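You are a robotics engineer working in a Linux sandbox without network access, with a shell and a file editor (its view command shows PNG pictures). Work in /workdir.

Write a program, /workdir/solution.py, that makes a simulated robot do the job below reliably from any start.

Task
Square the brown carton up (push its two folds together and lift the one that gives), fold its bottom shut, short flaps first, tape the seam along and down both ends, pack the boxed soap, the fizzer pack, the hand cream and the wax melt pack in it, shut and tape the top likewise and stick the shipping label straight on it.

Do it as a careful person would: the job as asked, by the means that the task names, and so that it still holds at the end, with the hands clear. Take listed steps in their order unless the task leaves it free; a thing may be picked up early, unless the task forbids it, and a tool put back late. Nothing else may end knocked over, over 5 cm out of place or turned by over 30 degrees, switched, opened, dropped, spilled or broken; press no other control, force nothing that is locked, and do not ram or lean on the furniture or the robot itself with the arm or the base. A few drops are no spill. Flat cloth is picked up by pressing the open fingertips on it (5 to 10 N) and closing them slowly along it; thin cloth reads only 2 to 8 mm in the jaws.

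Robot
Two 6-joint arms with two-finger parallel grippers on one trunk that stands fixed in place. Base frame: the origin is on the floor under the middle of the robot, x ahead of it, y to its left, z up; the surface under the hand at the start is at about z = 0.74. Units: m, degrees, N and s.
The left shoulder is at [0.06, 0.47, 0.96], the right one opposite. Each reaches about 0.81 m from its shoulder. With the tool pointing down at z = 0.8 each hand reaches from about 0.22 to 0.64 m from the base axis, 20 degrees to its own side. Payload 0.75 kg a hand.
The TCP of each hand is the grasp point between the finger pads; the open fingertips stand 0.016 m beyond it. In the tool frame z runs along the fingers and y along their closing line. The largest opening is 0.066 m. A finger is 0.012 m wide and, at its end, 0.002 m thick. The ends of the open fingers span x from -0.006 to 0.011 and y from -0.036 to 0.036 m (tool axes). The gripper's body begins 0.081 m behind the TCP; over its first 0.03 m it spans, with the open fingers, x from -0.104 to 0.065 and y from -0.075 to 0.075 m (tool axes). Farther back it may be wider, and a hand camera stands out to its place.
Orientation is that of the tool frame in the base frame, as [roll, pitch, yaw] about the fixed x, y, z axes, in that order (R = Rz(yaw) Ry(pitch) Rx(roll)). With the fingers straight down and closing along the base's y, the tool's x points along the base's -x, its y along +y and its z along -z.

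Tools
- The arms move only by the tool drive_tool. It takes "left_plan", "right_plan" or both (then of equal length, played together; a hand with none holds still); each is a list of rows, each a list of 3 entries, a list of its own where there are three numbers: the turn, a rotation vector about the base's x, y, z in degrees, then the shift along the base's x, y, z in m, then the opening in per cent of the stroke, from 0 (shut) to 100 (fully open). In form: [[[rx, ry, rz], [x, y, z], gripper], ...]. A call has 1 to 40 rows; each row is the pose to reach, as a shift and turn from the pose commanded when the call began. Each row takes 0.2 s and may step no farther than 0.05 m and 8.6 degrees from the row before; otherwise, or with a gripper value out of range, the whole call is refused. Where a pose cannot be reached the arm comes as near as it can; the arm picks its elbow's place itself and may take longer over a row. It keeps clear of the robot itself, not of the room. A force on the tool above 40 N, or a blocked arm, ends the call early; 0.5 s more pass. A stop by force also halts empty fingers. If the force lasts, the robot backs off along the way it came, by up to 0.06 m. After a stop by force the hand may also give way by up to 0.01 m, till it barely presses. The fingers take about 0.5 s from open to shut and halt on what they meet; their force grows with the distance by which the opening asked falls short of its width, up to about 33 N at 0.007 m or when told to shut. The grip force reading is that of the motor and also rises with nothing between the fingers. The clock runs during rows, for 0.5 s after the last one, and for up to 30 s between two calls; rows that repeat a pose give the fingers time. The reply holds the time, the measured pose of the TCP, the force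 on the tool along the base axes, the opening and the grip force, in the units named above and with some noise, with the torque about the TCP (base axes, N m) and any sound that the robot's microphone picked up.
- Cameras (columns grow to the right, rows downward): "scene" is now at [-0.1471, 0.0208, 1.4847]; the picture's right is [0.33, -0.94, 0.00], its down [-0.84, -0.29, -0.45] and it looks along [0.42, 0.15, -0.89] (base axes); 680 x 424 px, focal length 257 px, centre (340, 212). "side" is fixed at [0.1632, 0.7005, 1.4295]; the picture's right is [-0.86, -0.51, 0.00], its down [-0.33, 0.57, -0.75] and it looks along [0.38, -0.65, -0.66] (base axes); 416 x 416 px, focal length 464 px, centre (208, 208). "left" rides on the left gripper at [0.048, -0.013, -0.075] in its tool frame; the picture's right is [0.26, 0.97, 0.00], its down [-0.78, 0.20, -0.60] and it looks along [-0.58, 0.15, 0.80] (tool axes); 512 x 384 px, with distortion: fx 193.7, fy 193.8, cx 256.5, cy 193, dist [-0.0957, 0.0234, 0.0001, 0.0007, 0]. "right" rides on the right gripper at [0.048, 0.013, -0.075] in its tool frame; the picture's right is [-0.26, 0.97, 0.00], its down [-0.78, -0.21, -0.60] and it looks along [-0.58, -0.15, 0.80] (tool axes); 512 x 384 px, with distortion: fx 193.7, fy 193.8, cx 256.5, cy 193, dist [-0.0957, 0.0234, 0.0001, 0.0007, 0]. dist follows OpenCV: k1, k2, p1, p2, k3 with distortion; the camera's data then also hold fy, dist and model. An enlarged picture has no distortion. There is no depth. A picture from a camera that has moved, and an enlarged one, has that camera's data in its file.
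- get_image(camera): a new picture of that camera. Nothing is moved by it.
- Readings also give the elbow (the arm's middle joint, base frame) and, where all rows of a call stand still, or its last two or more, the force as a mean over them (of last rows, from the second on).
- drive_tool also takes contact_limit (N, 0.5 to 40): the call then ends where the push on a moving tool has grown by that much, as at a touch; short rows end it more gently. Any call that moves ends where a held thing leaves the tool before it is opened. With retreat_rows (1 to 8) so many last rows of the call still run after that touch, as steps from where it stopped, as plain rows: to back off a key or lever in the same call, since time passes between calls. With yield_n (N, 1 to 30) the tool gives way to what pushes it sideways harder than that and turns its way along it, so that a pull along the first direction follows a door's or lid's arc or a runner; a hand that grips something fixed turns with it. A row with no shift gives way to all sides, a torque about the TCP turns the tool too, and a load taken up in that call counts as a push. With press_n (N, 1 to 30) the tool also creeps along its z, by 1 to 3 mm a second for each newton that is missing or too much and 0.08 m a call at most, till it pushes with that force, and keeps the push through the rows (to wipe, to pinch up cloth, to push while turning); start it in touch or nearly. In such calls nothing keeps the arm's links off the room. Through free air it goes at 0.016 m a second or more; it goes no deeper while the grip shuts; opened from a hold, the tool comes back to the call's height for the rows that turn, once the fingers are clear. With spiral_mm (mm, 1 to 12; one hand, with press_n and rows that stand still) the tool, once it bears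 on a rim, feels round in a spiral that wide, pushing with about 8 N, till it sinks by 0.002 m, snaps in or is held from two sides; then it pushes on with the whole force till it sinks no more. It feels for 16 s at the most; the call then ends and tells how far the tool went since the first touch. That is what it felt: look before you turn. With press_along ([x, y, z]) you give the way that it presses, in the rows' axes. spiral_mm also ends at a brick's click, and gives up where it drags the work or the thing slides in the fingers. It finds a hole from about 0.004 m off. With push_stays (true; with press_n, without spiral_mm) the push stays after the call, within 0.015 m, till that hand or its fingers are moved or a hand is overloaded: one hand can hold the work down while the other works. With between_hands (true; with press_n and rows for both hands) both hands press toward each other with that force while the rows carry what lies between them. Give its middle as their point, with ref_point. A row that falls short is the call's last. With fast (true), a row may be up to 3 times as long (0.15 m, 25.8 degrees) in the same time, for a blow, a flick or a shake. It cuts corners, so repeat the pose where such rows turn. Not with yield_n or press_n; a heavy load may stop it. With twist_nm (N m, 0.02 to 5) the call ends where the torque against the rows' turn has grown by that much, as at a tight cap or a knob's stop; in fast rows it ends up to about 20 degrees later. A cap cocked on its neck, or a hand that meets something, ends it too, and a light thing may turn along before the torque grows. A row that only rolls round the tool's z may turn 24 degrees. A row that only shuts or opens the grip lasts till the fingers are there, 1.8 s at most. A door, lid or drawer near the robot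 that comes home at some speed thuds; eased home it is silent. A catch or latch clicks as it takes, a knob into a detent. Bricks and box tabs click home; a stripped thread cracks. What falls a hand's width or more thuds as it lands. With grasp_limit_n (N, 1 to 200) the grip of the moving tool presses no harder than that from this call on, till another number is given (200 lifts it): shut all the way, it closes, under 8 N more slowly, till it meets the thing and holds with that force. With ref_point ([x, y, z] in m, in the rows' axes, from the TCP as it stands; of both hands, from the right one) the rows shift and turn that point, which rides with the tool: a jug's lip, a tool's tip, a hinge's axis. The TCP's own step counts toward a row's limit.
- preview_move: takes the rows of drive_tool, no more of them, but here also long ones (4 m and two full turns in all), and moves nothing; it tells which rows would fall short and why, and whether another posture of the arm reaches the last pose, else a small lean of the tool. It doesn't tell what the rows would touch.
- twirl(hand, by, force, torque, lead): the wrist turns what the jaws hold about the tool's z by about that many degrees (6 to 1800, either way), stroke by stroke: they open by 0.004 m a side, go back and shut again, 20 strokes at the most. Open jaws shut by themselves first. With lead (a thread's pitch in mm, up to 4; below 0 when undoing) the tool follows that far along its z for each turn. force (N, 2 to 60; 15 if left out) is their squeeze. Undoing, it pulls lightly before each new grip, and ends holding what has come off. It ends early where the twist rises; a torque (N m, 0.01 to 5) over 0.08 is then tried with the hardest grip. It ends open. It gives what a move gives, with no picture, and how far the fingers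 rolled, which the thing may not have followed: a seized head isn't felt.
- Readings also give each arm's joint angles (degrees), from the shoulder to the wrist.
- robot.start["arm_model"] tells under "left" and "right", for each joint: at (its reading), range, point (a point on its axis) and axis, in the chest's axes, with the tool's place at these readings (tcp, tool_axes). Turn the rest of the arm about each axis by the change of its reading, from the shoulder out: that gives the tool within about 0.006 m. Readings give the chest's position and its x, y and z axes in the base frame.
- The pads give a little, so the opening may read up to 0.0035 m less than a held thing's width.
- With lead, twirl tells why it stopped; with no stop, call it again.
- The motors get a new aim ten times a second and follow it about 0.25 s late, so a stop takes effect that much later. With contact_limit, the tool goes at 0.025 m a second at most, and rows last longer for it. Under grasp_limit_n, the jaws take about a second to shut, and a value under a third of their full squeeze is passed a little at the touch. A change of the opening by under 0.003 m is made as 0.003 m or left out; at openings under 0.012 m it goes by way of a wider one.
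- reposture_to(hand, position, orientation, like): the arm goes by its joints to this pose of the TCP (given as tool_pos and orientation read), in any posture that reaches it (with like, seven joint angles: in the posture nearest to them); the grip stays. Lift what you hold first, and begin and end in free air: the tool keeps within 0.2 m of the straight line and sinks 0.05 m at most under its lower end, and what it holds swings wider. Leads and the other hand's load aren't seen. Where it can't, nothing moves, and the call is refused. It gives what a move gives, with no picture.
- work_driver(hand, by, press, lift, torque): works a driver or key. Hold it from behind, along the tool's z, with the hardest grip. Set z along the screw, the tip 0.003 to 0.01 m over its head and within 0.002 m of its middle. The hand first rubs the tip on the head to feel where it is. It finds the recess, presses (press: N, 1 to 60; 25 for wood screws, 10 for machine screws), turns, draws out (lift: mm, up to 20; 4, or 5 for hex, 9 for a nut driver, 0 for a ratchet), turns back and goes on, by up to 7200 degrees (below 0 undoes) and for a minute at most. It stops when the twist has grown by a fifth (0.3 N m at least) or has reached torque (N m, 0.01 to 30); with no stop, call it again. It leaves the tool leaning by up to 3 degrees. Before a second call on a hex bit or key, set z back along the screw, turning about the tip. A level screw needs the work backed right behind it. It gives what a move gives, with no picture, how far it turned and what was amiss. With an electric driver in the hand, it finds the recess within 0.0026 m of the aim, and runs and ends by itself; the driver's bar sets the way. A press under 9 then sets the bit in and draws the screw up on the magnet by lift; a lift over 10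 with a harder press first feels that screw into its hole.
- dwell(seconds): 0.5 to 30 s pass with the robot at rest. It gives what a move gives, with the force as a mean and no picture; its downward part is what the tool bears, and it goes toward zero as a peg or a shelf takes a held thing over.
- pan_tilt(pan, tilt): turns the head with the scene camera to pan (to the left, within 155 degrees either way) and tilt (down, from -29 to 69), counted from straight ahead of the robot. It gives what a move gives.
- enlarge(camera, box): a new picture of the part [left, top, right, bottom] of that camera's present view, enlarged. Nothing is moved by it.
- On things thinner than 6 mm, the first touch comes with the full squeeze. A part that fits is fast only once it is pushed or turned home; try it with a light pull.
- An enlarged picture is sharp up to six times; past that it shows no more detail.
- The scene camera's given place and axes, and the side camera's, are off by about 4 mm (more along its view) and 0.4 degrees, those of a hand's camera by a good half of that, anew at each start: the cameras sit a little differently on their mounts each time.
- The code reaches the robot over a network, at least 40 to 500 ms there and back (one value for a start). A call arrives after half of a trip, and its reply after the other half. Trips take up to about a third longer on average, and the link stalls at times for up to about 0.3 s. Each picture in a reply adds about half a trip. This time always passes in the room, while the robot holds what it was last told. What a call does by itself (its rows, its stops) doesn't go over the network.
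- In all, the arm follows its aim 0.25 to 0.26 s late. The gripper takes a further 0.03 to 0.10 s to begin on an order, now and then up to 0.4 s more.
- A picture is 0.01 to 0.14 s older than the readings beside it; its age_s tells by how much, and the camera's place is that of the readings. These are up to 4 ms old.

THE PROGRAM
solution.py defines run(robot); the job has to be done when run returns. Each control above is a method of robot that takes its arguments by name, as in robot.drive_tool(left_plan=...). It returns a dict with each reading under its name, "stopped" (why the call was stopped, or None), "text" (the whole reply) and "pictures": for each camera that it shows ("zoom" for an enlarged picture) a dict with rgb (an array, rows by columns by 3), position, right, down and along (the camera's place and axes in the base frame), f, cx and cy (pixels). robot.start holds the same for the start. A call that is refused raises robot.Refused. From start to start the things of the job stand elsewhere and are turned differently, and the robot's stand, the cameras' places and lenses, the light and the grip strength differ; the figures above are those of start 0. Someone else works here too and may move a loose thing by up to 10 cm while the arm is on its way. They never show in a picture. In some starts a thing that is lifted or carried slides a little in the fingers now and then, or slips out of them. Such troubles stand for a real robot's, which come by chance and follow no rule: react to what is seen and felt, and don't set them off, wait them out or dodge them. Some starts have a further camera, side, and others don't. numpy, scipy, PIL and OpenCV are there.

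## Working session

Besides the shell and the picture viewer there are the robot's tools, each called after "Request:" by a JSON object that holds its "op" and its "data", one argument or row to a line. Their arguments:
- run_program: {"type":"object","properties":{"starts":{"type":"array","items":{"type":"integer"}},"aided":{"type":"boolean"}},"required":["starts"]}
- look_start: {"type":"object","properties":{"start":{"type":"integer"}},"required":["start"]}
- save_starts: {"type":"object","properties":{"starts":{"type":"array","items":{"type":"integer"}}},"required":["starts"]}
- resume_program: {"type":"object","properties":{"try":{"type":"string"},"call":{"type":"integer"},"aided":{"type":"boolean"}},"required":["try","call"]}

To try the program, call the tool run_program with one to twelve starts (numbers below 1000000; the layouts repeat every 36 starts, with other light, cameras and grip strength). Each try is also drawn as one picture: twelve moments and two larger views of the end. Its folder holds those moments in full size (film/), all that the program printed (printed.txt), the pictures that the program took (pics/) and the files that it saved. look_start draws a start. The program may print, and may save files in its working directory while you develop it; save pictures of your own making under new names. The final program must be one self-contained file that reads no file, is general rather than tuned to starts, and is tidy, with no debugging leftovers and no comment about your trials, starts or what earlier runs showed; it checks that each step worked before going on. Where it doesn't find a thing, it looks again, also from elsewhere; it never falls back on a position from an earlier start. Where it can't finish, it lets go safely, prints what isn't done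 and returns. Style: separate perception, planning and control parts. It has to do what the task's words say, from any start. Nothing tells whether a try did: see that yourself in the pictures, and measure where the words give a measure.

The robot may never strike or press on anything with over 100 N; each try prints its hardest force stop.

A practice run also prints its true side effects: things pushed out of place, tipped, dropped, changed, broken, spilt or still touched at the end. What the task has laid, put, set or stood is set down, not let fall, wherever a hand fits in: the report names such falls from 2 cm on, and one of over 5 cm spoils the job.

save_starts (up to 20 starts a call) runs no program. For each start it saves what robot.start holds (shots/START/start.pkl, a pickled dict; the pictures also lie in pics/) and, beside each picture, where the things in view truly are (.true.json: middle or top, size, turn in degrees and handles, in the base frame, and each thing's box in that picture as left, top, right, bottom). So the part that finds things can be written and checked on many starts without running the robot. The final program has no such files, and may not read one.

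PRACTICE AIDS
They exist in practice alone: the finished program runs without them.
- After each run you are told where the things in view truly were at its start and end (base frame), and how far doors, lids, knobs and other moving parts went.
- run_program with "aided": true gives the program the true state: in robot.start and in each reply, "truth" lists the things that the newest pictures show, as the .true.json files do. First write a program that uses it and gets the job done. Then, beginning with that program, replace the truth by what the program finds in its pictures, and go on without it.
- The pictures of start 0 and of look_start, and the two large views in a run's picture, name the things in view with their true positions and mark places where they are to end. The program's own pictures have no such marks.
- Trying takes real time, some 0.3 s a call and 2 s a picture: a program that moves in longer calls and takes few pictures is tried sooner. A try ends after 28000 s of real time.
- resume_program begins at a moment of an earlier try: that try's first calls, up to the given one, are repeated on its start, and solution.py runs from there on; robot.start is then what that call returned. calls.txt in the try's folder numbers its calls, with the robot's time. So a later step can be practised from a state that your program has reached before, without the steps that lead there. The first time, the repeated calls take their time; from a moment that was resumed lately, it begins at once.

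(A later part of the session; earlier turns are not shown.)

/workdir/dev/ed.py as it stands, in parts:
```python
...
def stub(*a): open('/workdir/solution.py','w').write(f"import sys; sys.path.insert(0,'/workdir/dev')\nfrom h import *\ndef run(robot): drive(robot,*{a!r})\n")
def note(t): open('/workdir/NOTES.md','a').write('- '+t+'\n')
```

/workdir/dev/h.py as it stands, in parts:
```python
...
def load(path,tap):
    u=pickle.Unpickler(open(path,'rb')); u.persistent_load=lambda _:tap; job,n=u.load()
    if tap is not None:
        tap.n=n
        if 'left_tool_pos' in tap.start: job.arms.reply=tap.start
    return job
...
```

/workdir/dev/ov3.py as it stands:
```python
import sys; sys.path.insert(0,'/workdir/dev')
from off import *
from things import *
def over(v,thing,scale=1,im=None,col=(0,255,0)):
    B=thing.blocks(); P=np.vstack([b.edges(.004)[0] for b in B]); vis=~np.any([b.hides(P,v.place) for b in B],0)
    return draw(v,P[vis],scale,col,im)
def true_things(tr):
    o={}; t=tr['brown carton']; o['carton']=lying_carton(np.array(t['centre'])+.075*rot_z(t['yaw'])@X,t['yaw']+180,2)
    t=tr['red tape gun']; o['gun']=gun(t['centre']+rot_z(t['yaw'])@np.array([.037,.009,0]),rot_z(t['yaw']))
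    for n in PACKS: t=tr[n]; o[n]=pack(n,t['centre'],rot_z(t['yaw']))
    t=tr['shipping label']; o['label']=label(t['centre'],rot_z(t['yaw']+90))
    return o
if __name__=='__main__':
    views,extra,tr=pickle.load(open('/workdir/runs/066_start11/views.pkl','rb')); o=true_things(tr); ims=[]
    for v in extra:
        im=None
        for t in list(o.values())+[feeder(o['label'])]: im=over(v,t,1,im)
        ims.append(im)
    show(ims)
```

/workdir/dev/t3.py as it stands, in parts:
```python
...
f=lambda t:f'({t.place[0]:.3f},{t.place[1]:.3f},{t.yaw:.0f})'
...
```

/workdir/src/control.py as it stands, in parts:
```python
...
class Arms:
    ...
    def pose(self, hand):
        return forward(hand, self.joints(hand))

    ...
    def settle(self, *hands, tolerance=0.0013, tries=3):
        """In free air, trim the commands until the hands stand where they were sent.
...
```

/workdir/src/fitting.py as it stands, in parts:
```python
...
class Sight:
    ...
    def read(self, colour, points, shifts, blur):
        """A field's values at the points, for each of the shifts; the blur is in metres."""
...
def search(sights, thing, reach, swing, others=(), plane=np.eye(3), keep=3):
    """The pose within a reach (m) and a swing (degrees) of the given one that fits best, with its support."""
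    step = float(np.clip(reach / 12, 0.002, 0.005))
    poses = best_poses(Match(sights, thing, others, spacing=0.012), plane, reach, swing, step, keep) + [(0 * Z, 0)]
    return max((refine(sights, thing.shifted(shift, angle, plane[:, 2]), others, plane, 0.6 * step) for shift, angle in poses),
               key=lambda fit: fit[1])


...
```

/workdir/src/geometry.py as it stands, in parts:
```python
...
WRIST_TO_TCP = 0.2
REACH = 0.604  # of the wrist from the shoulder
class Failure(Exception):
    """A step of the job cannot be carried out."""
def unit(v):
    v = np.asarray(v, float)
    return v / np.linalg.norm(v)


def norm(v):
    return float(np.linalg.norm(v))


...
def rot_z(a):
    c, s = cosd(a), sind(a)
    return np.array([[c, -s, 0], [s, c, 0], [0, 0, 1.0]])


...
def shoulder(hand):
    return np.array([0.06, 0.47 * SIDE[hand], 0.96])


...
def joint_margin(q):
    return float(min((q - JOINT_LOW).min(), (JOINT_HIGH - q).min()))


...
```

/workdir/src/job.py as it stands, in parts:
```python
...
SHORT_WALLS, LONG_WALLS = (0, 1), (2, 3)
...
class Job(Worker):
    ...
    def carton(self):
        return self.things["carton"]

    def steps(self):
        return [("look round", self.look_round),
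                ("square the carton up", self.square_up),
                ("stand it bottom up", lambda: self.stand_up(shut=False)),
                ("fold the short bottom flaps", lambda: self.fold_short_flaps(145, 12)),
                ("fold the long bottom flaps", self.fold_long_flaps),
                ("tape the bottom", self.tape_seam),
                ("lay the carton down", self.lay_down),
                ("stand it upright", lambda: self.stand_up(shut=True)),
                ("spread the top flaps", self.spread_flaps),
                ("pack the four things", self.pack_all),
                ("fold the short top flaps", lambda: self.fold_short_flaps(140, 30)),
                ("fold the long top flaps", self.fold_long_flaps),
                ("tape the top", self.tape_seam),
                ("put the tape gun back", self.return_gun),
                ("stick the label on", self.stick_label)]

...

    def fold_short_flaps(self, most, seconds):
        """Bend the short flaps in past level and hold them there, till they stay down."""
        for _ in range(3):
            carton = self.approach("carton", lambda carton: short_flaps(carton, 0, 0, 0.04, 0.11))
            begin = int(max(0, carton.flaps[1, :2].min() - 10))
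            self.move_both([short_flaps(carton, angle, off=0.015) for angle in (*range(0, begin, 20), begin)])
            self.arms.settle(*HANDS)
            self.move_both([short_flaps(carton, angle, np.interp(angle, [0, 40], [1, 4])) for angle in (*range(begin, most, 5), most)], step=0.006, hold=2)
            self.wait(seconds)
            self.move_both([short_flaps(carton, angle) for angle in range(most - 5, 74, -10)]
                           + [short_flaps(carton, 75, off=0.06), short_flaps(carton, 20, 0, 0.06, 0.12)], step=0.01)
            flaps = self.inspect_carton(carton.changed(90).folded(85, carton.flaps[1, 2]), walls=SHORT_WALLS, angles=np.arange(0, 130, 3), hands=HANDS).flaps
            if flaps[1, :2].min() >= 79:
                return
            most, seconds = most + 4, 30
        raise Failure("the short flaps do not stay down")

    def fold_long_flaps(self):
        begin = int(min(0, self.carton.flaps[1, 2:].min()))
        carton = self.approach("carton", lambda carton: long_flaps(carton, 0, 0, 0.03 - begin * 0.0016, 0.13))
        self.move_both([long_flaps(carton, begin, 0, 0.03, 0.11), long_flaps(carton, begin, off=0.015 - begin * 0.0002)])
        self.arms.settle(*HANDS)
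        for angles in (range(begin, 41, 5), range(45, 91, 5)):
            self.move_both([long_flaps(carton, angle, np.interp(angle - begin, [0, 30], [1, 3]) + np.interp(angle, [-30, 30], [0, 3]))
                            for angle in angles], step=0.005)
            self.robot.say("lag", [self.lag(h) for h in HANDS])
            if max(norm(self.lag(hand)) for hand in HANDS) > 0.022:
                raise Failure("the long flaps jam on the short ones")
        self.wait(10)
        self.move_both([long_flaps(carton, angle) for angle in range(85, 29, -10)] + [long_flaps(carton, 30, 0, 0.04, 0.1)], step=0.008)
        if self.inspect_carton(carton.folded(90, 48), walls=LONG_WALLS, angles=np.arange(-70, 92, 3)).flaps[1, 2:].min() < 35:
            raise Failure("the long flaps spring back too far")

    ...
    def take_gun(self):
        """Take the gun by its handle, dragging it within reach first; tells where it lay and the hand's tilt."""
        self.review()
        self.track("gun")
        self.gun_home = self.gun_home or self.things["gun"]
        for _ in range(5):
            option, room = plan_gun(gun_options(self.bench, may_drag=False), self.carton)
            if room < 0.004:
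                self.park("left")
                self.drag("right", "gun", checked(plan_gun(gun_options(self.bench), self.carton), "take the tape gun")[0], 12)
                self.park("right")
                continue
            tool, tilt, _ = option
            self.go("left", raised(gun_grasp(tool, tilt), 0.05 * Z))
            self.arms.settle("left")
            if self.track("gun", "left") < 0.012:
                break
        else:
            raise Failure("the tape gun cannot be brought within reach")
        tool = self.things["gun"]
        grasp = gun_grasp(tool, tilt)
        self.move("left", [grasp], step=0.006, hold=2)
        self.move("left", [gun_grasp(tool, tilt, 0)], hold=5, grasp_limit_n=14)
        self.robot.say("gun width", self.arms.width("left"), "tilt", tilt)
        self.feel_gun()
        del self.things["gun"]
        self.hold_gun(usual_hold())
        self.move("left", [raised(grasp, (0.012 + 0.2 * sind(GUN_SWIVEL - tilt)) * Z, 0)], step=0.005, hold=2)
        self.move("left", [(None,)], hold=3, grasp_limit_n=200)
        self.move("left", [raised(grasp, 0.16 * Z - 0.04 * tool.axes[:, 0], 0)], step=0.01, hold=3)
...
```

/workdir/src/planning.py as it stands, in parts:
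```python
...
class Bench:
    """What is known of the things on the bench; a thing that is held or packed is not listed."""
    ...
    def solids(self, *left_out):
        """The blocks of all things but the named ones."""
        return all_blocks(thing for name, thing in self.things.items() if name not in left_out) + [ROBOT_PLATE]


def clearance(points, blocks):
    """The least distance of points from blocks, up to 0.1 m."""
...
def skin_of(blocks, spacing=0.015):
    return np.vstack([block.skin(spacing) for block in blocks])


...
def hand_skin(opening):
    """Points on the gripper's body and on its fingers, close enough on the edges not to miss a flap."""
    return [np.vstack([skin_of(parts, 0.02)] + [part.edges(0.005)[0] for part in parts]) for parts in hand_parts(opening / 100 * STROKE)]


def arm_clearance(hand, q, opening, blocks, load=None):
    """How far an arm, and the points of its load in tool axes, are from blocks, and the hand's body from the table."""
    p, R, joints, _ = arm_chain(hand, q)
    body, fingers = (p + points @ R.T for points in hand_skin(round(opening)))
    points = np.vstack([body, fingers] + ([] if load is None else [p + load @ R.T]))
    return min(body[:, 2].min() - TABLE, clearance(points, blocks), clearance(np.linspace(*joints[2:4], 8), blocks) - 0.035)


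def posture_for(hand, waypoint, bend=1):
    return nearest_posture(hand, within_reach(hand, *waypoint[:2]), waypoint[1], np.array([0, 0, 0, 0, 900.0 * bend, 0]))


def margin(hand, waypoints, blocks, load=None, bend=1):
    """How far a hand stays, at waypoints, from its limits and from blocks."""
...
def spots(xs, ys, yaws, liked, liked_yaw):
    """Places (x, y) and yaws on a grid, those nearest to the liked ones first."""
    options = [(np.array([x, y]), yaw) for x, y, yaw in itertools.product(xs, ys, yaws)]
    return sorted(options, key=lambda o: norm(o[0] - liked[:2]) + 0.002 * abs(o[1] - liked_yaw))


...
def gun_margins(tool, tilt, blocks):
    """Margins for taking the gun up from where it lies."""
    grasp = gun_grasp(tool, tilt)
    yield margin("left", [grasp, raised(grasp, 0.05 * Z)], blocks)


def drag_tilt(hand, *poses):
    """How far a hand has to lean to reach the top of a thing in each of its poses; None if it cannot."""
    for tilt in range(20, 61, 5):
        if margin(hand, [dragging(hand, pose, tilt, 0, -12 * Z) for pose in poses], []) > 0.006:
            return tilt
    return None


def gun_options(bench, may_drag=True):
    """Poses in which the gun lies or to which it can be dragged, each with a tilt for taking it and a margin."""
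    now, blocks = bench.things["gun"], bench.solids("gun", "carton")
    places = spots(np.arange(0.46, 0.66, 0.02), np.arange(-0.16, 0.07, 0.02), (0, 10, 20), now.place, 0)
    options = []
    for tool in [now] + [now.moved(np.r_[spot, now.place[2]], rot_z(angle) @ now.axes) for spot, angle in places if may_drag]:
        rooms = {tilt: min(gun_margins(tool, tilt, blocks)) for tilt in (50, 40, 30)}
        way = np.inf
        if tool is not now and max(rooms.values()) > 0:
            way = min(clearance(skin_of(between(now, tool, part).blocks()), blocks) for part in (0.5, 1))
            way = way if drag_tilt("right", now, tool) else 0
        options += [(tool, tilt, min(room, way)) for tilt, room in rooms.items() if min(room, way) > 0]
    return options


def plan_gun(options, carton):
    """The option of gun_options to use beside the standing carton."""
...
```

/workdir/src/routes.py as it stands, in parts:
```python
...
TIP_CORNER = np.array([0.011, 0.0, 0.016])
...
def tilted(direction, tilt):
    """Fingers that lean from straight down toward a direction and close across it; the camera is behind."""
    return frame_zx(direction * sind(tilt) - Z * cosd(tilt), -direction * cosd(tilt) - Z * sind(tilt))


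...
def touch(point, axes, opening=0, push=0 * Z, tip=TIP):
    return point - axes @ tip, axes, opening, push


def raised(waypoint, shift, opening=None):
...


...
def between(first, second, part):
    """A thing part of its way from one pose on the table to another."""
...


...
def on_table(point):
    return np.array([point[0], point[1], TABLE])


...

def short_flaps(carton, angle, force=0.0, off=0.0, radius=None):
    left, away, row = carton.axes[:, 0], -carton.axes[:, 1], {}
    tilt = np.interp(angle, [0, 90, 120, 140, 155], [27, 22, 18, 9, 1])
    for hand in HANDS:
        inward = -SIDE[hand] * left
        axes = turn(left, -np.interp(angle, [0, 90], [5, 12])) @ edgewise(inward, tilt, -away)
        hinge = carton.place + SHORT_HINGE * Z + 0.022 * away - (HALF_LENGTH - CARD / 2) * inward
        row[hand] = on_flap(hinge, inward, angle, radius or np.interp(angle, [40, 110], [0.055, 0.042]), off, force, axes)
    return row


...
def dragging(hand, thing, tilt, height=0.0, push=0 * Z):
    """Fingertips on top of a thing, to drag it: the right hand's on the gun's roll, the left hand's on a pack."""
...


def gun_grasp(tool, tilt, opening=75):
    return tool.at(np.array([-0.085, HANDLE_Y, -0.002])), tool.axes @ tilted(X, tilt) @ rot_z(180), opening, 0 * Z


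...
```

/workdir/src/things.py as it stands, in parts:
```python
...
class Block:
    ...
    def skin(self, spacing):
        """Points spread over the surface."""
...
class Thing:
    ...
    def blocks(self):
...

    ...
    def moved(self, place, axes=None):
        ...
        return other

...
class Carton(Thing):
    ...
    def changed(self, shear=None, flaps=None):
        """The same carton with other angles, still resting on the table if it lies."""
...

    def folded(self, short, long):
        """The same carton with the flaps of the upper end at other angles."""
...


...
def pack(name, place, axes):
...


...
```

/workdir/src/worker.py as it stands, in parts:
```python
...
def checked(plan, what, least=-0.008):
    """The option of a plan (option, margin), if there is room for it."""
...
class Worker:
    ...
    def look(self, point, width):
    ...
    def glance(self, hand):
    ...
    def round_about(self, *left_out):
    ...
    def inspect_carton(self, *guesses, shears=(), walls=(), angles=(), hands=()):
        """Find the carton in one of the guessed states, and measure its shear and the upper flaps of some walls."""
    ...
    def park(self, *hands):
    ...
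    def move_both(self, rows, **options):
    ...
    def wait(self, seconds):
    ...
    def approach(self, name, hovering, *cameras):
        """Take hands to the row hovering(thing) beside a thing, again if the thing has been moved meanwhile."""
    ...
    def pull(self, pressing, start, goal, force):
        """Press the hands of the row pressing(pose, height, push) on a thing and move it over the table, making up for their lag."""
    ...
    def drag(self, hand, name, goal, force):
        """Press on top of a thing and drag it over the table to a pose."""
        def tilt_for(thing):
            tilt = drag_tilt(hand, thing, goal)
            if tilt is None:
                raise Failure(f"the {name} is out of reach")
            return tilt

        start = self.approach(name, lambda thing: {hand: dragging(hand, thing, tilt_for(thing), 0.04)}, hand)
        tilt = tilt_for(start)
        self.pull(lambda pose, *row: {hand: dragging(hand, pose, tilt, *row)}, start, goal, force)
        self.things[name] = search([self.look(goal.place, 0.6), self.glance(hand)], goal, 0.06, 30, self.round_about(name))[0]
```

```bash
cd /workdir && dev/l 076 249 500 | grep -E "lag|packed|==|seek|gun|plan put" ; W=170 dev/t 076 352 420 | sed 's/|.*//' | grep -v "^.\{0,8\}L" | head -40
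```

```text
[249] == 9 pack the four things
[257] plan put the hand cream in 6 
[263] plan put the hand cream in 6 
[265] lag [ 0.001 0.001 -0. ]
[269] packed off [-2.322 -4.219 0. ]
[275] plan put the wax melt pack in 2 
[281] plan put the wax melt pack in 5 
[283] lag [ 0.002 -0. -0.001]
[287] packed off [-1.899 8.341 0. ]
[295] plan put the fizzer pack in 5 
[302] plan put the fizzer pack in 6 
[304] lag [ 0.003 -0.002 0. ]
[308] packed off [ 5.317 10.741 0. ]
[317] plan put the boxed soap in 6 
[323] plan put the boxed soap in 5 
[325] lag [ 0. 0.001 -0.002]
[329] packed off [ 1.582 -1.805 0. ]
[329] == 10 fold the short top flaps
[345] seek carton (0.329,0.084,0.793 y49.0) sh90 fl[88, 82, -56, -56] | true [0.388, 0.027, 0.792] y-132.0 t90 batf=-56 frtf=-62 lebf=90 letf=86 lew=9
[345] == 11 fold the long top flaps
[354] lag [([ 0.005, -0.002, 0.003]), ([-0.009, 0.006, -0.002])]
[355] lag [([ 0.007, -0.002, 0.001]), ([0.002, 0. , 0.001])]
[358] seek carton (0.323,0.089,0.793 y47.2) sh90 fl[90, 90, 51, 47] | true [0.38, 0.03, 0.792] y-134.0 t90 babf=90 batf=50 frbf=90 frtf=46 letf=88 lew
[358] == 12 tape the top
[361] track gun 6 (0.575,-0.013,0.769 y-83.0) | true 
[362] plan take the tape gun 16 
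[367] track gun 0 (0.575,-0.013,0.769 y-83.2) | true [ 0.576 -0.023 0.769] y-85.0 t0
[373] plan take the tape gun 14 
[378] track gun 1 (0.603,-0.039,0.769 y-86.1) | true [ 0.604 -0.049 0.769] y-87.0 t0
[384] plan take the tape gun 14 
[389] track gun 1 (0.603,-0.038,0.769 y-86.0) | true [ 0.605 -0.048 0.769] y-87.0 t0
[395] plan take the tape gun 14 
[400] track gun 0 (0.603,-0.037,0.769 y-85.7) | true [ 0.605 -0.047 0.769] y-87.0 t0
[406] plan take the tape gun 14 
[412] track gun 1 (0.602,-0.038,0.769 y-85.9) | true [ 0.604 -0.047 0.769] y-87.0 t0
[359] R p[343.8,-599.6,1098.7] lag[0.7,-3.1,-4.2] push[0,0,0] F[3,-1,2] w0 
[363] R p[573.0,-12.2,856.7] lag[2.0,-1.4,-3.2] push[0,0,0] F[-5,-6,1] w66 
[364] R p[577.9,-14.5,855.7] lag[-3.0,0.9,-2.3] push[0,0,0] F[-6,-4,0] w66 
[365] R p[575.7,-13.2,852.9] lag[-0.8,-0.3,0.5] push[0,0,0] F[0,1,1] w66 
[368] R p[592.5,-30.5,809.2] lag[1.2,-3.0,4.2] push[2,-3,-12] F[-6,1,15] w66 
[369] R p[600.5,-41.7,809.2] lag[0.6,-1.4,4.2] push[2,-3,-12] F[-8,1,16] w66 
[370] R p[598.6,-41.1,853.3] lag[1.3,1.0,5.2] push[0,0,0] F[6,4,0] w66 
[373] R p[344.4,-602.3,1095.7] lag[0.0,-0.3,-1.2] push[0,0,0] F[4,-1,2] w66 
[374] R p[599.3,-38.8,851.2] lag[3.7,-0.6,2.2] push[0,0,0] F[-9,-6,0] w66 
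[375] R p[605.9,-41.8,854.1] lag[-2.8,2.4,-0.7] push[0,0,0] F[-6,-4,1] w66 
[376] R p[603.6,-38.6,853.0] lag[-0.5,-0.8,0.4] push[0,0,0] F[-8,-6,0] w66 
[379] R p[600.7,-39.6,809.3] lag[-0.1,-0.4,4.2] push[0,0,-12] F[8,6,10] w66 
[380] R p[600.7,-39.6,809.3] lag[-0.9,-0.9,4.2] push[0,0,-12] F[8,6,10] w66 
[381] R p[598.6,-39.7,852.1] lag[1.2,-0.4,6.3] push[0,0,0] F[-1,-2,-2] w66 
[384] R p[346.6,-601.8,1096.4] lag[-2.1,-0.9,-1.9] push[0,0,0] F[4,-1,3] w66 
[385] R p[600.8,-35.6,852.3] lag[2.7,-2.3,1.1] push[0,0,0] F[-8,-6,0] w66 
[386] R p[606.4,-39.3,854.3] lag[-2.8,1.4,-0.9] push[0,0,0] F[-9,-7,1] w66 
[387] R p[603.0,-38.0,853.1] lag[0.5,0.1,0.3] push[0,0,0] F[-6,-5,0] w66 
[390] R p[600.7,-39.3,809.3] lag[0.0,-0.4,4.1] push[-1,0,-12] F[9,7,11] w66 
[391] R p[599.9,-39.9,809.3] lag[-0.0,-0.5,4.1] push[-1,0,-12] F[9,6,9] w66 
[392] R p[598.6,-40.9,851.3] lag[1.2,0.8,7.1] push[0,0,0] F[2,0,-3] w66 
[395] R p[345.1,-603.9,1096.2] lag[-0.6,1.3,-1.7] push[0,0,0] F[5,-2,2] w66 
[396] R p[600.5,-32.7,853.4] lag[2.6,-4.4,0.0] push[0,0,0] F[-8,-5,1] w66 
[397] R p[606.3,-42.0,849.4] lag[-3.1,4.9,4.0] push[0,0,0] F[-3,-3,-1] w66 
[398] R p[603.7,-35.7,854.0] lag[-0.6,-1.4,-0.6] push[0,0,0] F[4,2,0] w66 
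[401] R p[598.4,-39.0,809.2] lag[2.3,-0.3,4.2] push[-1,-1,-12] F[9,7,8] w66 
[402] R p[597.9,-39.4,809.4] lag[4.2,-1.0,4.0] push[-1,-1,-12] F[-3,0,9] w66 
[403] R p[597.6,-39.7,857.4] lag[2.3,-0.4,1.1] push[0,0,0] F[3,2,-2] w66 
[406] R p[344.6,-600.8,1098.5] lag[-0.1,-1.8,-4.0] push[0,0,0] F[2,-2,1] w66 
[407] R p[600.2,-35.7,858.5] lag[2.4,-2.1,-5.1] push[0,0,0] F[-8,-6,0] w66 
[408] R p[604.7,-39.6,852.0] lag[-2.1,1.7,1.4] push[0,0,0] F[-8,-7,1] w66 
[409] R p[601.7,-38.2,849.4] lag[0.9,0.4,4.0] push[0,0,0] F[-6,-5,1] w66 
[410] R p[603.9,-36.2,857.7] lag[-1.3,-1.6,-4.3] push[0,0,0] F[-2,-2,1] w66 
[413] R p[599.7,-38.1,809.3] lag[0.7,-1.4,4.1] push[0,0,-12] F[8,6,9] w66 
[414] R p[599.0,-38.6,809.3] lag[1.6,-2.9,4.1] push[0,0,-12] F[8,8,9] w66 
[415] R p[598.3,-39.3,854.5] lag[1.5,-0.8,3.9] push[0,0,0] F[1,0,-4] w66 
[418] R p[343.3,-602.6,1098.9] lag[1.1,-0.1,-4.4] push[0,0,0] F[2,-1,2] w66 
```

```bash
cd /workdir && W=300 dev/t 076 336 357 | sed -E 's/\[0\.[0-9]+, 0\.[0-9]+, 0\.792\]//; s/(ba|fr|le|ri)bf=90//g; s/ w[0-9]+//g'; dev/p <<'E'
j=load('runs/076_start4/failed.pkl',None)
b=j.bench
O=gun_options(b,may_drag=False); print([(t,round(r*1000)) for _,t,r in O], plan_gun(O,j.carton)[1])
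O=gun_options(b); (tool,tilt,r),room=plan_gun(O,j.carton); print(fmt(b.things['gun']),fmt(tool),tilt,r,room)
for tilt in (50,40,30): print(tilt,[round(x*1000) for x in gun_margins(b.things['gun'],tilt,b.solids('gun','carton'))],[round(x*1000) for x in gun_margins(b.things['gun'],tilt,j.carton.folded(90,45).blocks())], clearance(skin_of(b.things['gun'].blocks()), j.carton.folded(90,45).blocks()))
E
```

```text
[336] L p[438.6,174.6,910.6] lag[-0.5,-0.8,-1.4] push[0,0,0] F[1,0,1] R p[257.0,-32.8,910.2] lag[1.2,0.0,-1.0] push[0,0,0] F[-2,-4,0] |  y-132.0 t90 batf=-56 frtf=-62  lew=91  riw=91
[337] L p[437.6,173.6,908.0] lag[0.6,0.2,1.2] push[0,0,0] F[1,1,1] R p[258.2,-32.4,909.2] lag[-0.1,-0.4,-0.0] push[0,0,0] F[-2,-5,1] |  y-132.0 t90 batf=-56 frtf=-62  lew=91  riw=91
[338] L p[438.0,174.0,907.5] lag[0.1,-0.2,1.7] push[0,0,0] F[-1,0,1] |  y-132.0 t90 batf=-56 frtf=-62  lew=91  riw=91
[339] L p[436.5,173.6,908.7] lag[1.7,0.3,0.5] push[0,0,0] F[-3,1,1] |  y-132.0 t90 batf=-56 frtf=-62  lew=91  riw=91
[340] L p[401.6,135.6,824.2] lag[0.8,0.4,1.3] push[2,2,-3] F[-1,-3,4] R p[292.6,8.5,824.3] lag[-1.8,-0.7,1.2] push[-2,-2,-3] F[0,-4,2] |  y-132.0 t90  frtf=-62  letf=141 lew=91  ritf=135 riw=91
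[342] L p[437.5,173.4,988.8] lag[0.2,0.7,-0.1] push[0,0,0] F[-6,2,0] R p[259.5,-31.7,989.5] lag[-1.6,-0.8,-0.9] push[0,0,0] F[3,6,1] |  y-132.0 t90 batf=-56 frtf=-62  letf=86 lew=91  ritf=82 riw=91
[346] L p[182.1,228.0,987.2] lag[0.0,-1.4,-2.8] push[0,0,0] F[2,-2,1] |  y-132.0 t90  batf=-56  frtf=-62 letf=86  ritf=82 riw=91
[347] R p[481.5,-57.0,987.4] lag[-2.1,0.9,-0.5] push[0,0,0] F[-6,-4,0] |  y-132.0 t90  batf=-56  frtf=-62 letf=86 lew=91 ritf=82
[349] L p[226.4,190.6,857.6] lag[-0.9,-0.6,0.2] push[0,0,0] F[-2,2,2] R p[438.1,-19.0,860.8] lag[-0.7,-0.4,-1.1] push[0,0,0] F[1,1,2] |  y-132.0 t90  batf=-56  frtf=-62 letf=86 lew=91 ritf=82
[350] R p[438.3,-18.9,858.6] lag[-0.9,-0.5,1.1] push[0,0,0] F[1,1,3] |  y-132.0 t90  batf=-56  frtf=-62 letf=86 lew=91 ritf=82
[351] R p[435.9,-19.7,857.7] lag[1.5,0.3,1.9] push[0,0,0] F[1,1,2] |  y-132.0 t90  batf=-56  frtf=-61 letf=86 lew=91 ritf=82
[352] L p[224.1,190.9,857.5] lag[1.4,-0.9,0.3] push[0,0,0] F[-2,2,1] R p[438.6,-19.7,860.0] lag[-1.2,0.3,-0.3] push[0,0,0] F[2,1,1] |  y-132.0 t90  batf=-56  frtf=-61 letf=86 lew=91 ritf=82
[354] L p[295.3,126.0,896.8] lag[5.2,-1.5,2.7] push[4,-3,-4] F[-6,6,6] R p[370.4,41.0,904.1] lag[-9.0,5.9,-1.9] push[-4,3,-4] F[2,-8,5] |  y-133.0 t90  batf=41  frtf=21 letf=87 lew=91 ritf=85 riw=91
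[355] L p[311.7,110.2,856.9] lag[7.4,-1.9,1.4] push[0,0,-6] F[-5,10,14] R p[340.6,63.1,860.0] lag[1.9,0.3,1.1] push[0,0,-6] F[-4,-6,8] |  y-134.0 t90  batf=90  frtf=90 letf=90 lew=91 ritf=90 riw=91
[357] L p[279.3,137.3,961.9] lag[6.2,0.2,1.0] push[0,0,0] F[0,-1,-2] R p[374.9,33.7,964.4] lag[1.5,0.2,1.2] push[0,0,0] F[0,0,-3] |  y-134.0 t90  batf=50  frtf=46 letf=88 lew=91 ritf=87 riw=91
[] -inf
(0.603,-0.037,0.769 y-85.9) (0.600,-0.040,0.769 y-75.9) 40 0.014067308011916226 0.014067308011916226
50 [0] [2] 0.09988372137849971
40 [0] [0] 0.09988372137849971
30 [-10] [-10] 0.09988372137849971
```

```bash
cd /workdir && cat dev/t3.py; dev/p <<'E'
j=load('runs/076_start4/failed.pkl',None)
b=j.bench
def det(tool,tilt,blocks):
    o=[]
    g=gun_grasp(tool,tilt)
    for p,R,op,_ in (g,raised(g,.05*Z)):
        q=posture_for('left',(p,R)); body,fing=(p+x@R.T for x in hand_skin(75))
        o.append((round(1000*(REACH-norm(p-WRIST_TO_TCP*R[:,2]-shoulder('left')))),round(joint_margin(q)),round(q[4]),round(1000*(body[:,2].min()-TABLE)),round(1000*arm_clearance('left',q,75,blocks))))
    return o,q.round()
s=sg(76,361)
for tool in (b.things['gun'],sg(76,367).things['gun']):
  for tilt in (50,45,40,30): print(fmt(tool),tilt,det(tool,tilt,b.solids('gun')))
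E
```

```text
import sys,time; sys.path.insert(0,'/workdir/dev')
from ov3 import *
from planning import *
L=pickle.load(open('/workdir/dev/lay23.pkl','rb'))
f=lambda t:f'({t.place[0]:.3f},{t.place[1]:.3f},{t.yaw:.0f})'
for k in [int(a) for a in sys.argv[1:]] or range(23):
    o=dict(L[k]); clutter=o.pop('clutter'); b=Bench(o,o.pop('edge')); t0=time.time(); s=f'{k:2} '
    flat,m=plan_opening(b); s+=f'open {f(flat)} {m*1000:.0f} '; o['carton']=tube_from(flat)
    W,m=plan_standing(b,False); s+=f'| W {f(W)} {m*1000:.0f} '; o['carton']=W
    g,m=plan_gun(gun_options(b),W)
    if g: s+=f'| gun {f(o["gun"])}>{f(g[0])} t{g[1]} d{drag_tilt(o["gun"],g[0])} {m*1000:.0f} '; o['gun']=g[0]
    o['carton']=W.folded(90,90)
    l,m=plan_lying(b); s+=f'| L {f(l)} {m*1000:.0f} '; o['carton']=l
    W,m=plan_standing(b,True); s+=f'| W2 {f(W)} {m*1000:.0f} '
    print(s,f'{time.time()-t0:.0f}s',flush=True)
(0.603,-0.037,0.769 y-85.9) 50 ([(32, 4, 49, 8, 0), (35, 10, 51, 58, 34)], array([28., 60., 52., 56., 51., 93.]))
(0.603,-0.037,0.769 y-85.9) 45 ([(27, 4, 50, 20, 12), (29, 9, 53, 70, 35)], array([ 29.,  61.,  48.,  47.,  53., 100.]))
(0.603,-0.037,0.769 y-85.9) 40 ([(21, 3, 53, 32, 24), (22, 8, 56, 82, 38)], array([ 31.,  62.,  44.,  39.,  56., 108.]))
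(0.603,-0.037,0.769 y-85.9) 30 ([(5, -2, 63, 57, 34), (4, 2, 68, 107, 46)], array([ 33.,  68.,  28.,  26.,  68., 121.]))
(0.575,-0.013,0.769 y-83.0) 50 ([(77, 13, 42, 8, 0), (80, 20, 44, 58, 4)], array([29., 50., 72., 64., 44., 82.]))
(0.575,-0.013,0.769 y-83.0) 45 ([(71, 14, 42, 20, 0), (74, 20, 44, 70, 7)], array([30., 50., 69., 54., 44., 92.]))
(0.575,-0.013,0.769 y-83.0) 40 ([(64, 14, 43, 32, 0), (66, 19, 46, 82, 8)], array([ 31.,  51.,  66.,  45.,  46., 101.]))
(0.575,-0.013,0.769 y-83.0) 30 ([(48, 12, 48, 57, -1), (47, 17, 53, 107, 18)], array([ 33.,  53.,  58.,  29.,  53., 116.]))
```

```bash
cd /workdir && dev/p <<'E'
sub('dev/t3.py','drag_tilt(o["gun"],g[0])','drag_tilt("right",o["gun"],g[0])')
sub('dev/t3.py',"s+=f'| W2 {f(W)} {m*1000:.0f} '","s+=f'| W2 {f(W)} {m*1000:.0f} '; g,m=plan_gun(gun_options(b),W); s+=f'{f(g[0])} {m*1000:.0f}' if g else ''")
sub('src/planning.py','np.arange(-0.16, 0.07, 0.02), (0, 10, 20), now.place, 0)','np.arange(-0.16, 0.07, 0.02), (0,), now.place, 0)')
sub('src/planning.py','for tilt in (50, 40, 30)}','for tilt in (50, 45, 40, 30)}')
E
time (python dev/t3.py $(seq 0 11) > /tmp/a.txt & python dev/t3.py $(seq 12 22) > /tmp/b.txt; wait); cat /tmp/a.txt /tmp/b.txt | sed 's/0\././g'
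```

```text
12 open (.375,.035,90) 13 | W (.335,.060,45) 12 | gun (.678,-.163,-75)>(.620,-.020,-75) t40 d45 12 | L (.365,.075,100) 13 | W2 (.335,.060,45) 12 (.620,-.020,-75) 12 6s
13 open (.330,.110,83) 16 | W (.335,.060,45) 9 | gun (.602,-.022,-93)>(.560,.040,-93) t45 d40 9 | L (.335,.075,70) 15 | W2 (.335,.060,45) 18 (.560,.040,-93) 20 5s
14 open (.330,.005,90) 16 | W (.335,.000,45) 9 | gun (.601,-.221,-87)>(.560,-.040,-87) t30 d25 9 | L (.350,.045,100) 15 | W2 (.335,.000,45) 8 (.560,-.040,-87) 12 12s
15 open (.330,.005,90) 16 | W (.335,.030,45) 5 | gun (.599,-.202,-90)>(.540,-.000,-90) t30 d25 5 | L (.350,.045,100) 15 | W2 (.335,.030,45) 11 (.540,-.000,-90) 11 10s
16 open (.330,.005,90) 16 | W (.335,.015,45) 9 | gun (.594,-.212,-90)>(.560,-.040,-90) t30 d25 9 | L (.350,.060,100) 16 | W2 (.335,.015,45) 9 (.560,-.040,-90) 9 11s
17 open (.330,.065,90) 22 | W (.335,.000,45) 12 | gun (.627,-.107,-93)>(.540,-.040,-93) t30 d25 12 | L (.335,.015,80) 15 | W2 (.335,.015,45) 11 (.540,-.020,-93) 11 8s
18 open (.330,.050,90) 13 | W (.335,.015,45) 7 | gun (.597,-.160,-90)>(.540,-.020,-90) t30 d25 7 | L (.350,.045,100) 13 | W2 (.335,.015,45) 7 (.540,-.020,-90) 7 11s
19 open (.330,-.025,97) 4 | W (.335,.060,45) 9 | gun (.566,-.123,-102)>(.540,.020,-102) t45 d30 9 | L (.335,-.030,70) 9 | W2 (.335,.045,45) 14 (.540,.020,-102) 14 10s
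20 open (.330,.035,97) 14 | W (.335,-.015,45) 8 | gun (.625,-.177,-72)>(.600,-.040,-72) t30 d35 8 | L (.380,.045,100) 12 | W2 (.335,.090,45) 11 (.600,-.040,-72) 11 15s
21 open (.330,.140,90) 14 | W (.335,.060,45) 9 | gun (.609,-.048,-105)>(.540,.020,-105) t45 d35 9 | L (.335,.135,100) 10 | W2 (.335,.060,45) 13 (.540,.020,-105) 13 6s
22 open (.330,-.025,97) 2 | W (.335,.000,45) 11 | gun (.555,-.205,-87)>(.560,-.040,-87) t30 d25 11 | L (.380,-.060,100) 8 | W2 (.335,.060,45) 9 (.580,-.000,-87) 9 12sTraceback (most recent call last):
  File "/workdir/dev/t3.py", line 9, in <module>
    W,m=plan_standing(b,False); s+=f'| W {f(W)} {m*1000:.0f} '; o['carton']=W
                                          ~^^^
  File "/workdir/dev/t3.py", line 5, in <lambda>
    f=lambda t:f'({t.place[0]:.3f},{t.place[1]:.3f},{t.yaw:.0f})'
                   ^^^^^^^
AttributeError: 'NoneType' object has no attribute 'place'

real	1m48.092s
user	1m52.629s
sys	0m0.088s
```

```bash
cd /workdir && (python dev/t3.py $(seq 1 6) > /tmp/a.txt & python dev/t3.py $(seq 7 11) > /tmp/b.txt; wait); cat /tmp/a.txt /tmp/b.txt | sed 's/0\././g' | cut -d'|' -f2,3,5;  dev/p <<'E'
L=pickle.load(open('/workdir/dev/lay23.pkl','rb'))
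o=dict(L[0]); o.pop('clutter'); b=Bench(o,o.pop('edge')); print({k:fmt(v) for k,v in o.items()},b.edge)
now=o['gun']; blocks=b.solids('gun','carton')
print(drag_tilt('right',now), len(gun_options(b)))
for x in (.5,.54,.58,.62):
    print([ (round(1000*max(min(gun_margins(now.moved(np.r_[x,y,now.place[2]]),t,blocks)) for t in (50,45,40,30))), round(1000*min(clearance(skin_of(between(now, now.moved(np.r_[x,y,now.place[2]]), part).blocks()), blocks) for part in (0.5, 1)))) for y in (-.1,-.06,-.02,.02,.06)])
E
```

```text
 W (.335,.060,45) 9 | gun (.668,-.079,-103)>(.540,.020,-103) t45 d45 9 | W2 (.335,.060,45) 13 (.540,.020,-103) 13 6s
 W (.335,.015,45) 13 | gun (.618,-.047,-77)>(.600,-.040,-77) t45 d35 13 | W2 (.335,.060,45) 11 (.620,-.020,-77) 11 14s
 W (.335,.015,45) 9 | gun (.599,-.217,-90)>(.560,-.040,-90) t30 d25 9 | W2 (.335,.015,45) 9 (.560,-.040,-90) 9 13s
 W (.335,.000,45) 12 | gun (.597,-.152,-93)>(.540,-.040,-93) t30 d20 12 | W2 (.335,.015,45) 9 (.540,-.020,-93) 9 7s
 W (.335,.000,45) 10 | gun (.580,-.208,-96)>(.540,-.040,-96) t30 d20 10 | W2 (.335,.015,45) 8 (.540,-.040,-96) 8 10s
 W (.335,.015,45) 13 | gun (.644,-.107,-90)>(.560,-.040,-90) t45 d30 13 | W2 (.335,.030,45) 11 (.560,-.040,-90) 11 13s
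 W (.335,.060,45) 9 | gun (.554,-.082,-90)>(.560,-.000,-90) t45 d30 9 | W2 (.335,.060,45) 18 (.560,-.000,-90) 18 9s
 W (.357,.030,45) 7 | gun (.644,-.062,-90)>(.560,-.000,-90) t30 d40 7 | W2 (.357,.060,45) 8 (.560,.040,-90) 8 10s
{'carton': '(0.357,0.008,0.746 y85.0) sh2 fl[0, 0, 0, 0]', 'gun': '(0.692,-0.052,0.769 y-93.0)', 'boxed soap': '(0.486,0.356,0.763 y-94.0)', 'fizzer pack': '(0.479,0.253,0.767 y-94.0)', 'hand cream': '(0.568,0.349,0.764 y-94.0)', 'wax melt pack': '(0.559,0.244,0.761 y-94.0)', 'label': '(0.320,-0.256,0.815 y-10.0)', 'board': '(0.523,0.300,0.744 y86.0)', 'feeder': '(0.320,-0.256,0.815 y-10.0)', 'unknown': '(0.000,0.000,0.000 y0.0)'} 0.24000000000000007
None 0
[(16, 10), (25, 43), (14, 32), (11, 2), (11, -16)]
[(0, 48), (12, 60), (13, 30), (11, 0), (11, -1)]
[(-54, 83), (-8, 63), (0, 27), (13, -3), (21, -7)]
[(-88, 89), (-68, 64), (-50, 25), (-8, 7), (2, 7)]Traceback (most recent call last):
  File "/workdir/dev/t3.py", line 9, in <module>
    W,m=plan_standing(b,False); s+=f'| W {f(W)} {m*1000:.0f} '; o['carton']=W
                                          ~^^^
  File "/workdir/dev/t3.py", line 5, in <lambda>
    f=lambda t:f'({t.place[0]:.3f},{t.place[1]:.3f},{t.yaw:.0f})'
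                   ^^^^^^^
AttributeError: 'NoneType' object has no attribute 'place'
```

```bash
cd /workdir && sed -n 8,24p src/geometry.py; dev/p <<'E'
L=pickle.load(open('/workdir/dev/lay23.pkl','rb'))
print([(k,round(norm(on_table(L[k]['gun'].place)-on_table(shoulder('right'))),3)) for k in range(23)])
for k in (0,7):
  now=L[k]['gun']; print(fmt(now))
  for t in range(40,66,5):
    p,R,_,_=dragging('right',now,t,0,-12*Z); q=posture_for('right',(p,R)); print(t,round(1000*(REACH-norm(p-WRIST_TO_TCP*R[:,2]-shoulder('right')))),q.round(),round(joint_margin(q)))
E
```

```text
# ======================================================================

X, Y, Z = np.eye(3)
HANDS = ("left", "right")
SIDE = {"left": 1, "right": -1}
JOINT_LOW = np.array([-175.0, -104.0, 2.0, -175.0, -105.0, -175.0])
JOINT_HIGH = np.array([175.0, 70.0, 178.0, 175.0, 126.0, 175.0])
UPPER_ARM = np.array([0.06, 0.0, 0.3])
FOREARM = 0.3
WRIST_TO_TCP = 0.2
REACH = 0.604  # of the wrist from the shoulder


class Failure(Exception):
    """A step of the job cannot be carried out."""


[(0, 0.758), (1, 0.723), (2, 0.7), (3, 0.595), (4, 0.624), (5, 0.582), (6, 0.688), (7, 0.628), (8, 0.712), (9, 0.778), (10, 0.676), (11, 0.639), (12, 0.69), (13, 0.703), (14, 0.595), (15, 0.602), (16, 0.593), (17, 0.673), (18, 0.62), (19, 0.614), (20, 0.636), (21, 0.692), (22, 0.561)]
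(0.692,-0.052,0.769 y-93.0)
40 -23 [33. 74. 20. -0. 46.  0.] -4
45 -9 [33. 75. 20. -0. 40. -0.] -5
50 5 [33. 72. 28.  0. 30.  0.] -2
55 16 [33. 68. 39. -0. 18.  0.] 2
60 26 [33. 66. 46. -0.  8.  0.] 4
65 34 [33. 66. 51.  0. -2. -0.] 4
(0.554,-0.082,0.769 y-90.0)
40 106 [38. 44. 81. -0. 16.  0.] 26
45 121 [38. 43. 86.  0.  7. -0.] 27
50 134 [38. 42. 90.  0. -2. -0.] 28
55 145 [ 38.  43.  93.   0. -10.  -0.] 27
60 155 [ 38.  43.  96.  -0. -19.   0.] 27
65 162 [ 38.  44.  98.  -0. -27.   0.] 26
```

```bash
cd /workdir && dev/p <<'E'
for d in np.arange(.45,.79,.03):
    row=[]
    for t in range(10,61,5):
        o=unit(np.array([.8,.6,0])); P=on_table(shoulder('right'))+d*o+.053*Z
        p,R,_,_=touch(P,tilted(o,t),100,0*Z,TIP_CORNER); row.append(round(1000*margin('right',[(p,R,100,-12*Z),(p+.04*Z,R,100,0*Z)],[])))
    print(round(d,2),row)
E
grep -n "drag_tilt\|dragging" src/*.py
```

```text
0.45 [57, 42, 26, 10, -6, -23, -23, -5, 12, 31, 49]
0.48 [65, 49, 33, 17, 1, -16, -20, -11, 6, 24, 43]
0.51 [60, 57, 41, 24, 8, -9, -22, -17, 0, 18, 35]
0.54 [50, 56, 49, 32, 15, -2, -19, -24, -7, 11, 28]
0.57 [38, 45, 51, 41, 24, 7, -11, -20, -14, 3, 20]
0.6 [22, 32, 39, 45, 33, 15, -2, -19, -22, -5, 12]
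0.63 [-51, 14, 25, 33, 39, 25, 8, -10, -21, -13, 4]
0.66 [-81, -62, 3, 17, 25, 31, 18, 0, -17, -22, -5]
0.69 [-111, -92, -74, -56, 6, 16, 22, 12, -6, -24, -15]
0.72 [-141, -122, -104, -86, -68, -51, 4, 12, 8, -11, -21]
0.75 [-171, -152, -134, -116, -98, -81, -66, -52, -3, 3, -14]
0.78 [-201, -182, -164, -145, -128, -111, -96, -81, -69, -58, -18]
src/job.py:216:        """Take the gun by its handle, dragging it within reach first; tells where it lay and the hand's tilt."""
src/planning.py:147:def drag_tilt(hand, *poses):
src/planning.py:150:        if margin(hand, [dragging(hand, pose, tilt, 0, -12 * Z) for pose in poses], []) > 0.006:
src/planning.py:165:            way = way if drag_tilt("right", now, tool) else 0
src/planning.py:179:        if tool is not options[0][0] and drag_tilt("right", tool):
src/planning.py:180:            yield margin("right", [dragging("right", tool, drag_tilt("right", tool))], blocks)
src/routes.py:182:def dragging(hand, thing, tilt, height=0.0, push=0 * Z):
src/worker.py:237:            tilt = drag_tilt(hand, thing, goal)
src/worker.py:242:        start = self.approach(name, lambda thing: {hand: dragging(hand, thing, tilt_for(thing), 0.04)}, hand)
src/worker.py:244:        self.pull(lambda pose, *row: {hand: dragging(hand, pose, tilt, *row)}, start, goal, force)
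```

```bash
cd /workdir && dev/p <<'E'
betw('src/routes.py','def dragging(','def gun_grasp','''def dragging(hand, thing, height=0.0, push=0 * Z):
    """Fingertips on top of a thing, to drag it: the right hand's on the near side of the gun's roll, the left hand's on a pack."""
    nearer, opening = (0.034, 85) if hand == "right" else (0.0, 30)
    outward = on_table(thing.place) - on_table(shoulder(hand))
    top = max(block.skin(1)[:, 2].max() for block in thing.blocks())
    point = np.r_[thing.place[:2], top + height] - nearer * unit(outward)
    tilt = np.interp(norm(outward) - nearer, [0.55, 0.72, 0.75], [15, 46, 53])
    return touch(point, tilted(unit(outward), tilt), opening, push, TIP_CORNER)


''')
betw('src/planning.py','def drag_tilt(','def gun_options','')
sub('src/planning.py','''            way = way if drag_tilt("right", now, tool) else 0
''','')
sub('src/planning.py','''        if tool is not options[0][0] and drag_tilt("right", tool):
            yield margin("right", [dragging("right", tool, drag_tilt("right", tool))], blocks)''','''        if tool is not options[0][0]:
            yield margin("right", [dragging("right", tool)], blocks)''')
sub('src/planning.py','''    places = spots(np.arange(0.46, 0.66, 0.02), np.arange(-0.16, 0.07, 0.02), (0,), now.place, 0)
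    options = []
    for tool in [now] + [now.moved(np.r_[spot, now.place[2]], rot_z(angle) @ now.axes) for spot, angle in places if may_drag]:''','''    places = spots(np.arange(0.46, 0.66, 0.02), np.arange(-0.16, 0.07, 0.02), (0,), now.place, 0)
    options = []
    for tool in [now] + [now.moved(np.r_[spot, now.place[2]]) for spot, _ in places if may_drag]:''')
s=open('src/worker.py').read(); i=s.index('        def tilt_for(thing):'); 
open('src/worker.py','w').write(s[:i]+'''        start = self.approach(name, lambda thing: {hand: dragging(hand, thing, 0.04)}, hand)
        self.pull(lambda *row: {hand: dragging(hand, *row)}, start, goal, force)
        self.things[name] = search([self.look(goal.place, 0.6), self.glance(hand)], goal, 0.06, 30, self.round_about(name))[0]
''')
sub('dev/t3.py',''' d{drag_tilt("right",o["gun"],g[0])}''','')
betw('src/job.py','    def fold_short_flaps','    def fold_long_flaps','''    def fold_short_flaps(self):
        """Bend the short flaps in past level and hold them there, till they stay down."""
        most = np.full(2, 145.0)
        for enough in (85, 84, 80):
            carton = self.approach("carton", lambda carton: short_flaps(carton, 0, 0, 0.04, 0.11))
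            begin = int(max(0, carton.flaps[1, :2].min() - 10))
            self.move_both([short_flaps(carton, angle, off=0.015) for angle in (*range(0, begin, 20), begin)])
            self.arms.settle(*HANDS)
            self.move_both([short_flaps(carton, np.minimum(angle, most), np.interp(angle, [0, 40], [1, 4]))
                            for angle in np.arange(begin, most.max() + 5, 5)], step=0.006, hold=2)
            self.wait(20)
            self.move_both([short_flaps(carton, angle) for angle in range(140, 74, -10)]
                           + [short_flaps(carton, 75, off=0.06), short_flaps(carton, 20, 0, 0.06, 0.12)], step=0.01)
            rest = self.inspect_carton(carton.changed(90).folded(85, carton.flaps[1, 2]), walls=SHORT_WALLS,
                                       angles=np.arange(0, 130, 3), hands=HANDS).flaps[1, :2]
            if rest.min() >= enough:
                return
            most = np.minimum(most + np.clip(90 - rest, 0, 7), 155)
        raise Failure("the short flaps do not stay down")

''')
sub('src/job.py','lambda: self.fold_short_flaps(145, 12)','self.fold_short_flaps')
sub('src/job.py','lambda: self.fold_short_flaps(140, 30)','self.fold_short_flaps')
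sub('src/routes.py','''def short_flaps(carton, angle, force=0.0, off=0.0, radius=None):
    left, away, row = carton.axes[:, 0], -carton.axes[:, 1], {}
    tilt = np.interp(angle, [0, 90, 120, 140, 155], [27, 22, 18, 9, 1])
    for hand in HANDS:
        inward = -SIDE[hand] * left
''','''def short_flaps(carton, angles, force=0.0, off=0.0, radius=None):
    """Each hand on the short flap of its side, at one angle for both or at an angle for each."""
    left, away, row = carton.axes[:, 0], -carton.axes[:, 1], {}
    for hand, angle in zip(HANDS, np.broadcast_to(angles, 2)):
        inward, tilt = -SIDE[hand] * left, np.interp(angle, [0, 90, 120, 140, 155], [27, 22, 18, 9, 1])
''')
sub('src/job.py','''            if room < 0.004:
                self.park("left")''','''            if room < (0.004 if dragged_yet == 0 else 0):
                self.park("left")''')
sub('src/job.py','''        for _ in range(5):
            option, room = plan_gun(gun_options(self.bench, may_drag=False), self.carton)
            if room < (0.004 if dragged_yet == 0 else 0):''','''        for enough in (0.004, 0.003, 0.001, 0.0, 0.0):
            option, room = plan_gun(gun_options(self.bench, may_drag=False), self.carton)
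            if room < enough:''')
E
(python dev/t3.py 0 4 > /tmp/a.txt & python dev/t3.py 9 10 11 > /tmp/b.txt; wait); cat /tmp/a.txt /tmp/b.txt | sed 's/0\././g' | cut -d'|' -f2,3,5
```

```text
 W (.335,.000,45) 12 | gun (.692,-.052,-93)>(.540,-.040,-93) t30 12 | W2 (.335,.030,45) 11 (.560,-.020,-93) 11 9s
 W (.335,.000,45) 12 | gun (.597,-.152,-93)>(.540,-.040,-93) t30 12 | W2 (.335,.015,45) 9 (.540,-.020,-93) 9 7s
 W (.351,.045,45) 13 | gun (.707,-.038,-85)>(.600,-.000,-85) t45 13 | W2 (.351,.060,45) 13 (.600,-.000,-85) 13 4s
 W (.357,.000,45) 4 | gun (.669,-.177,-90)>(.560,-.040,-90) t30 4 | W2 (.357,-.015,45) 8 (.560,-.040,-90) 9 10s
 W (.335,.060,45) 7 | gun (.638,-.197,-102)>(.540,-.020,-102) t30 7 | W2 (.335,.015,45) 11 (.520,-.020,-102) 11 8s
```

```bash
cd /workdir && dev/p <<'E'
sub('src/worker.py','''        """Press on top of a thing and drag it over the table to a pose."""''','''        """Press on top of a thing and drag it over the table to a pose; tells where it lay."""''')
sub('src/worker.py','''goal, 0.06, 30, self.round_about(name))[0]
''','''goal, 0.06, 30, self.round_about(name))[0]
        return start
''')
sub('src/job.py','''        self.gun_home = self.gun_home or self.things["gun"]
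        for enough''','''        for enough''')
sub('src/job.py','''                self.drag("right", "gun", checked(plan_gun(gun_options(self.bench), self.carton), "take the tape gun")[0], 12)
''','''                start = self.drag("right", "gun", checked(plan_gun(gun_options(self.bench), self.carton), "take the tape gun")[0], 12)
                self.gun_home = self.gun_home or start
''')
sub('src/job.py','''        tool = self.things["gun"]
        grasp = gun_grasp(tool, tilt)
''','''        tool = self.things["gun"]
        grasp, self.gun_home = gun_grasp(tool, tilt), self.gun_home or tool
''')
stub('076_start4',12,99)
note("- run 076: packs OK now; drag does NOT turn the gun -> position-only drags, press near rim; right short flap lags ~5deg -> per-flap retry")
E
grep SAVED runs/076_start4/dev.log
```

```text
[329] SAVED s10
[345] SAVED s11
[358] SAVED s12
[418] SAVED failed
```

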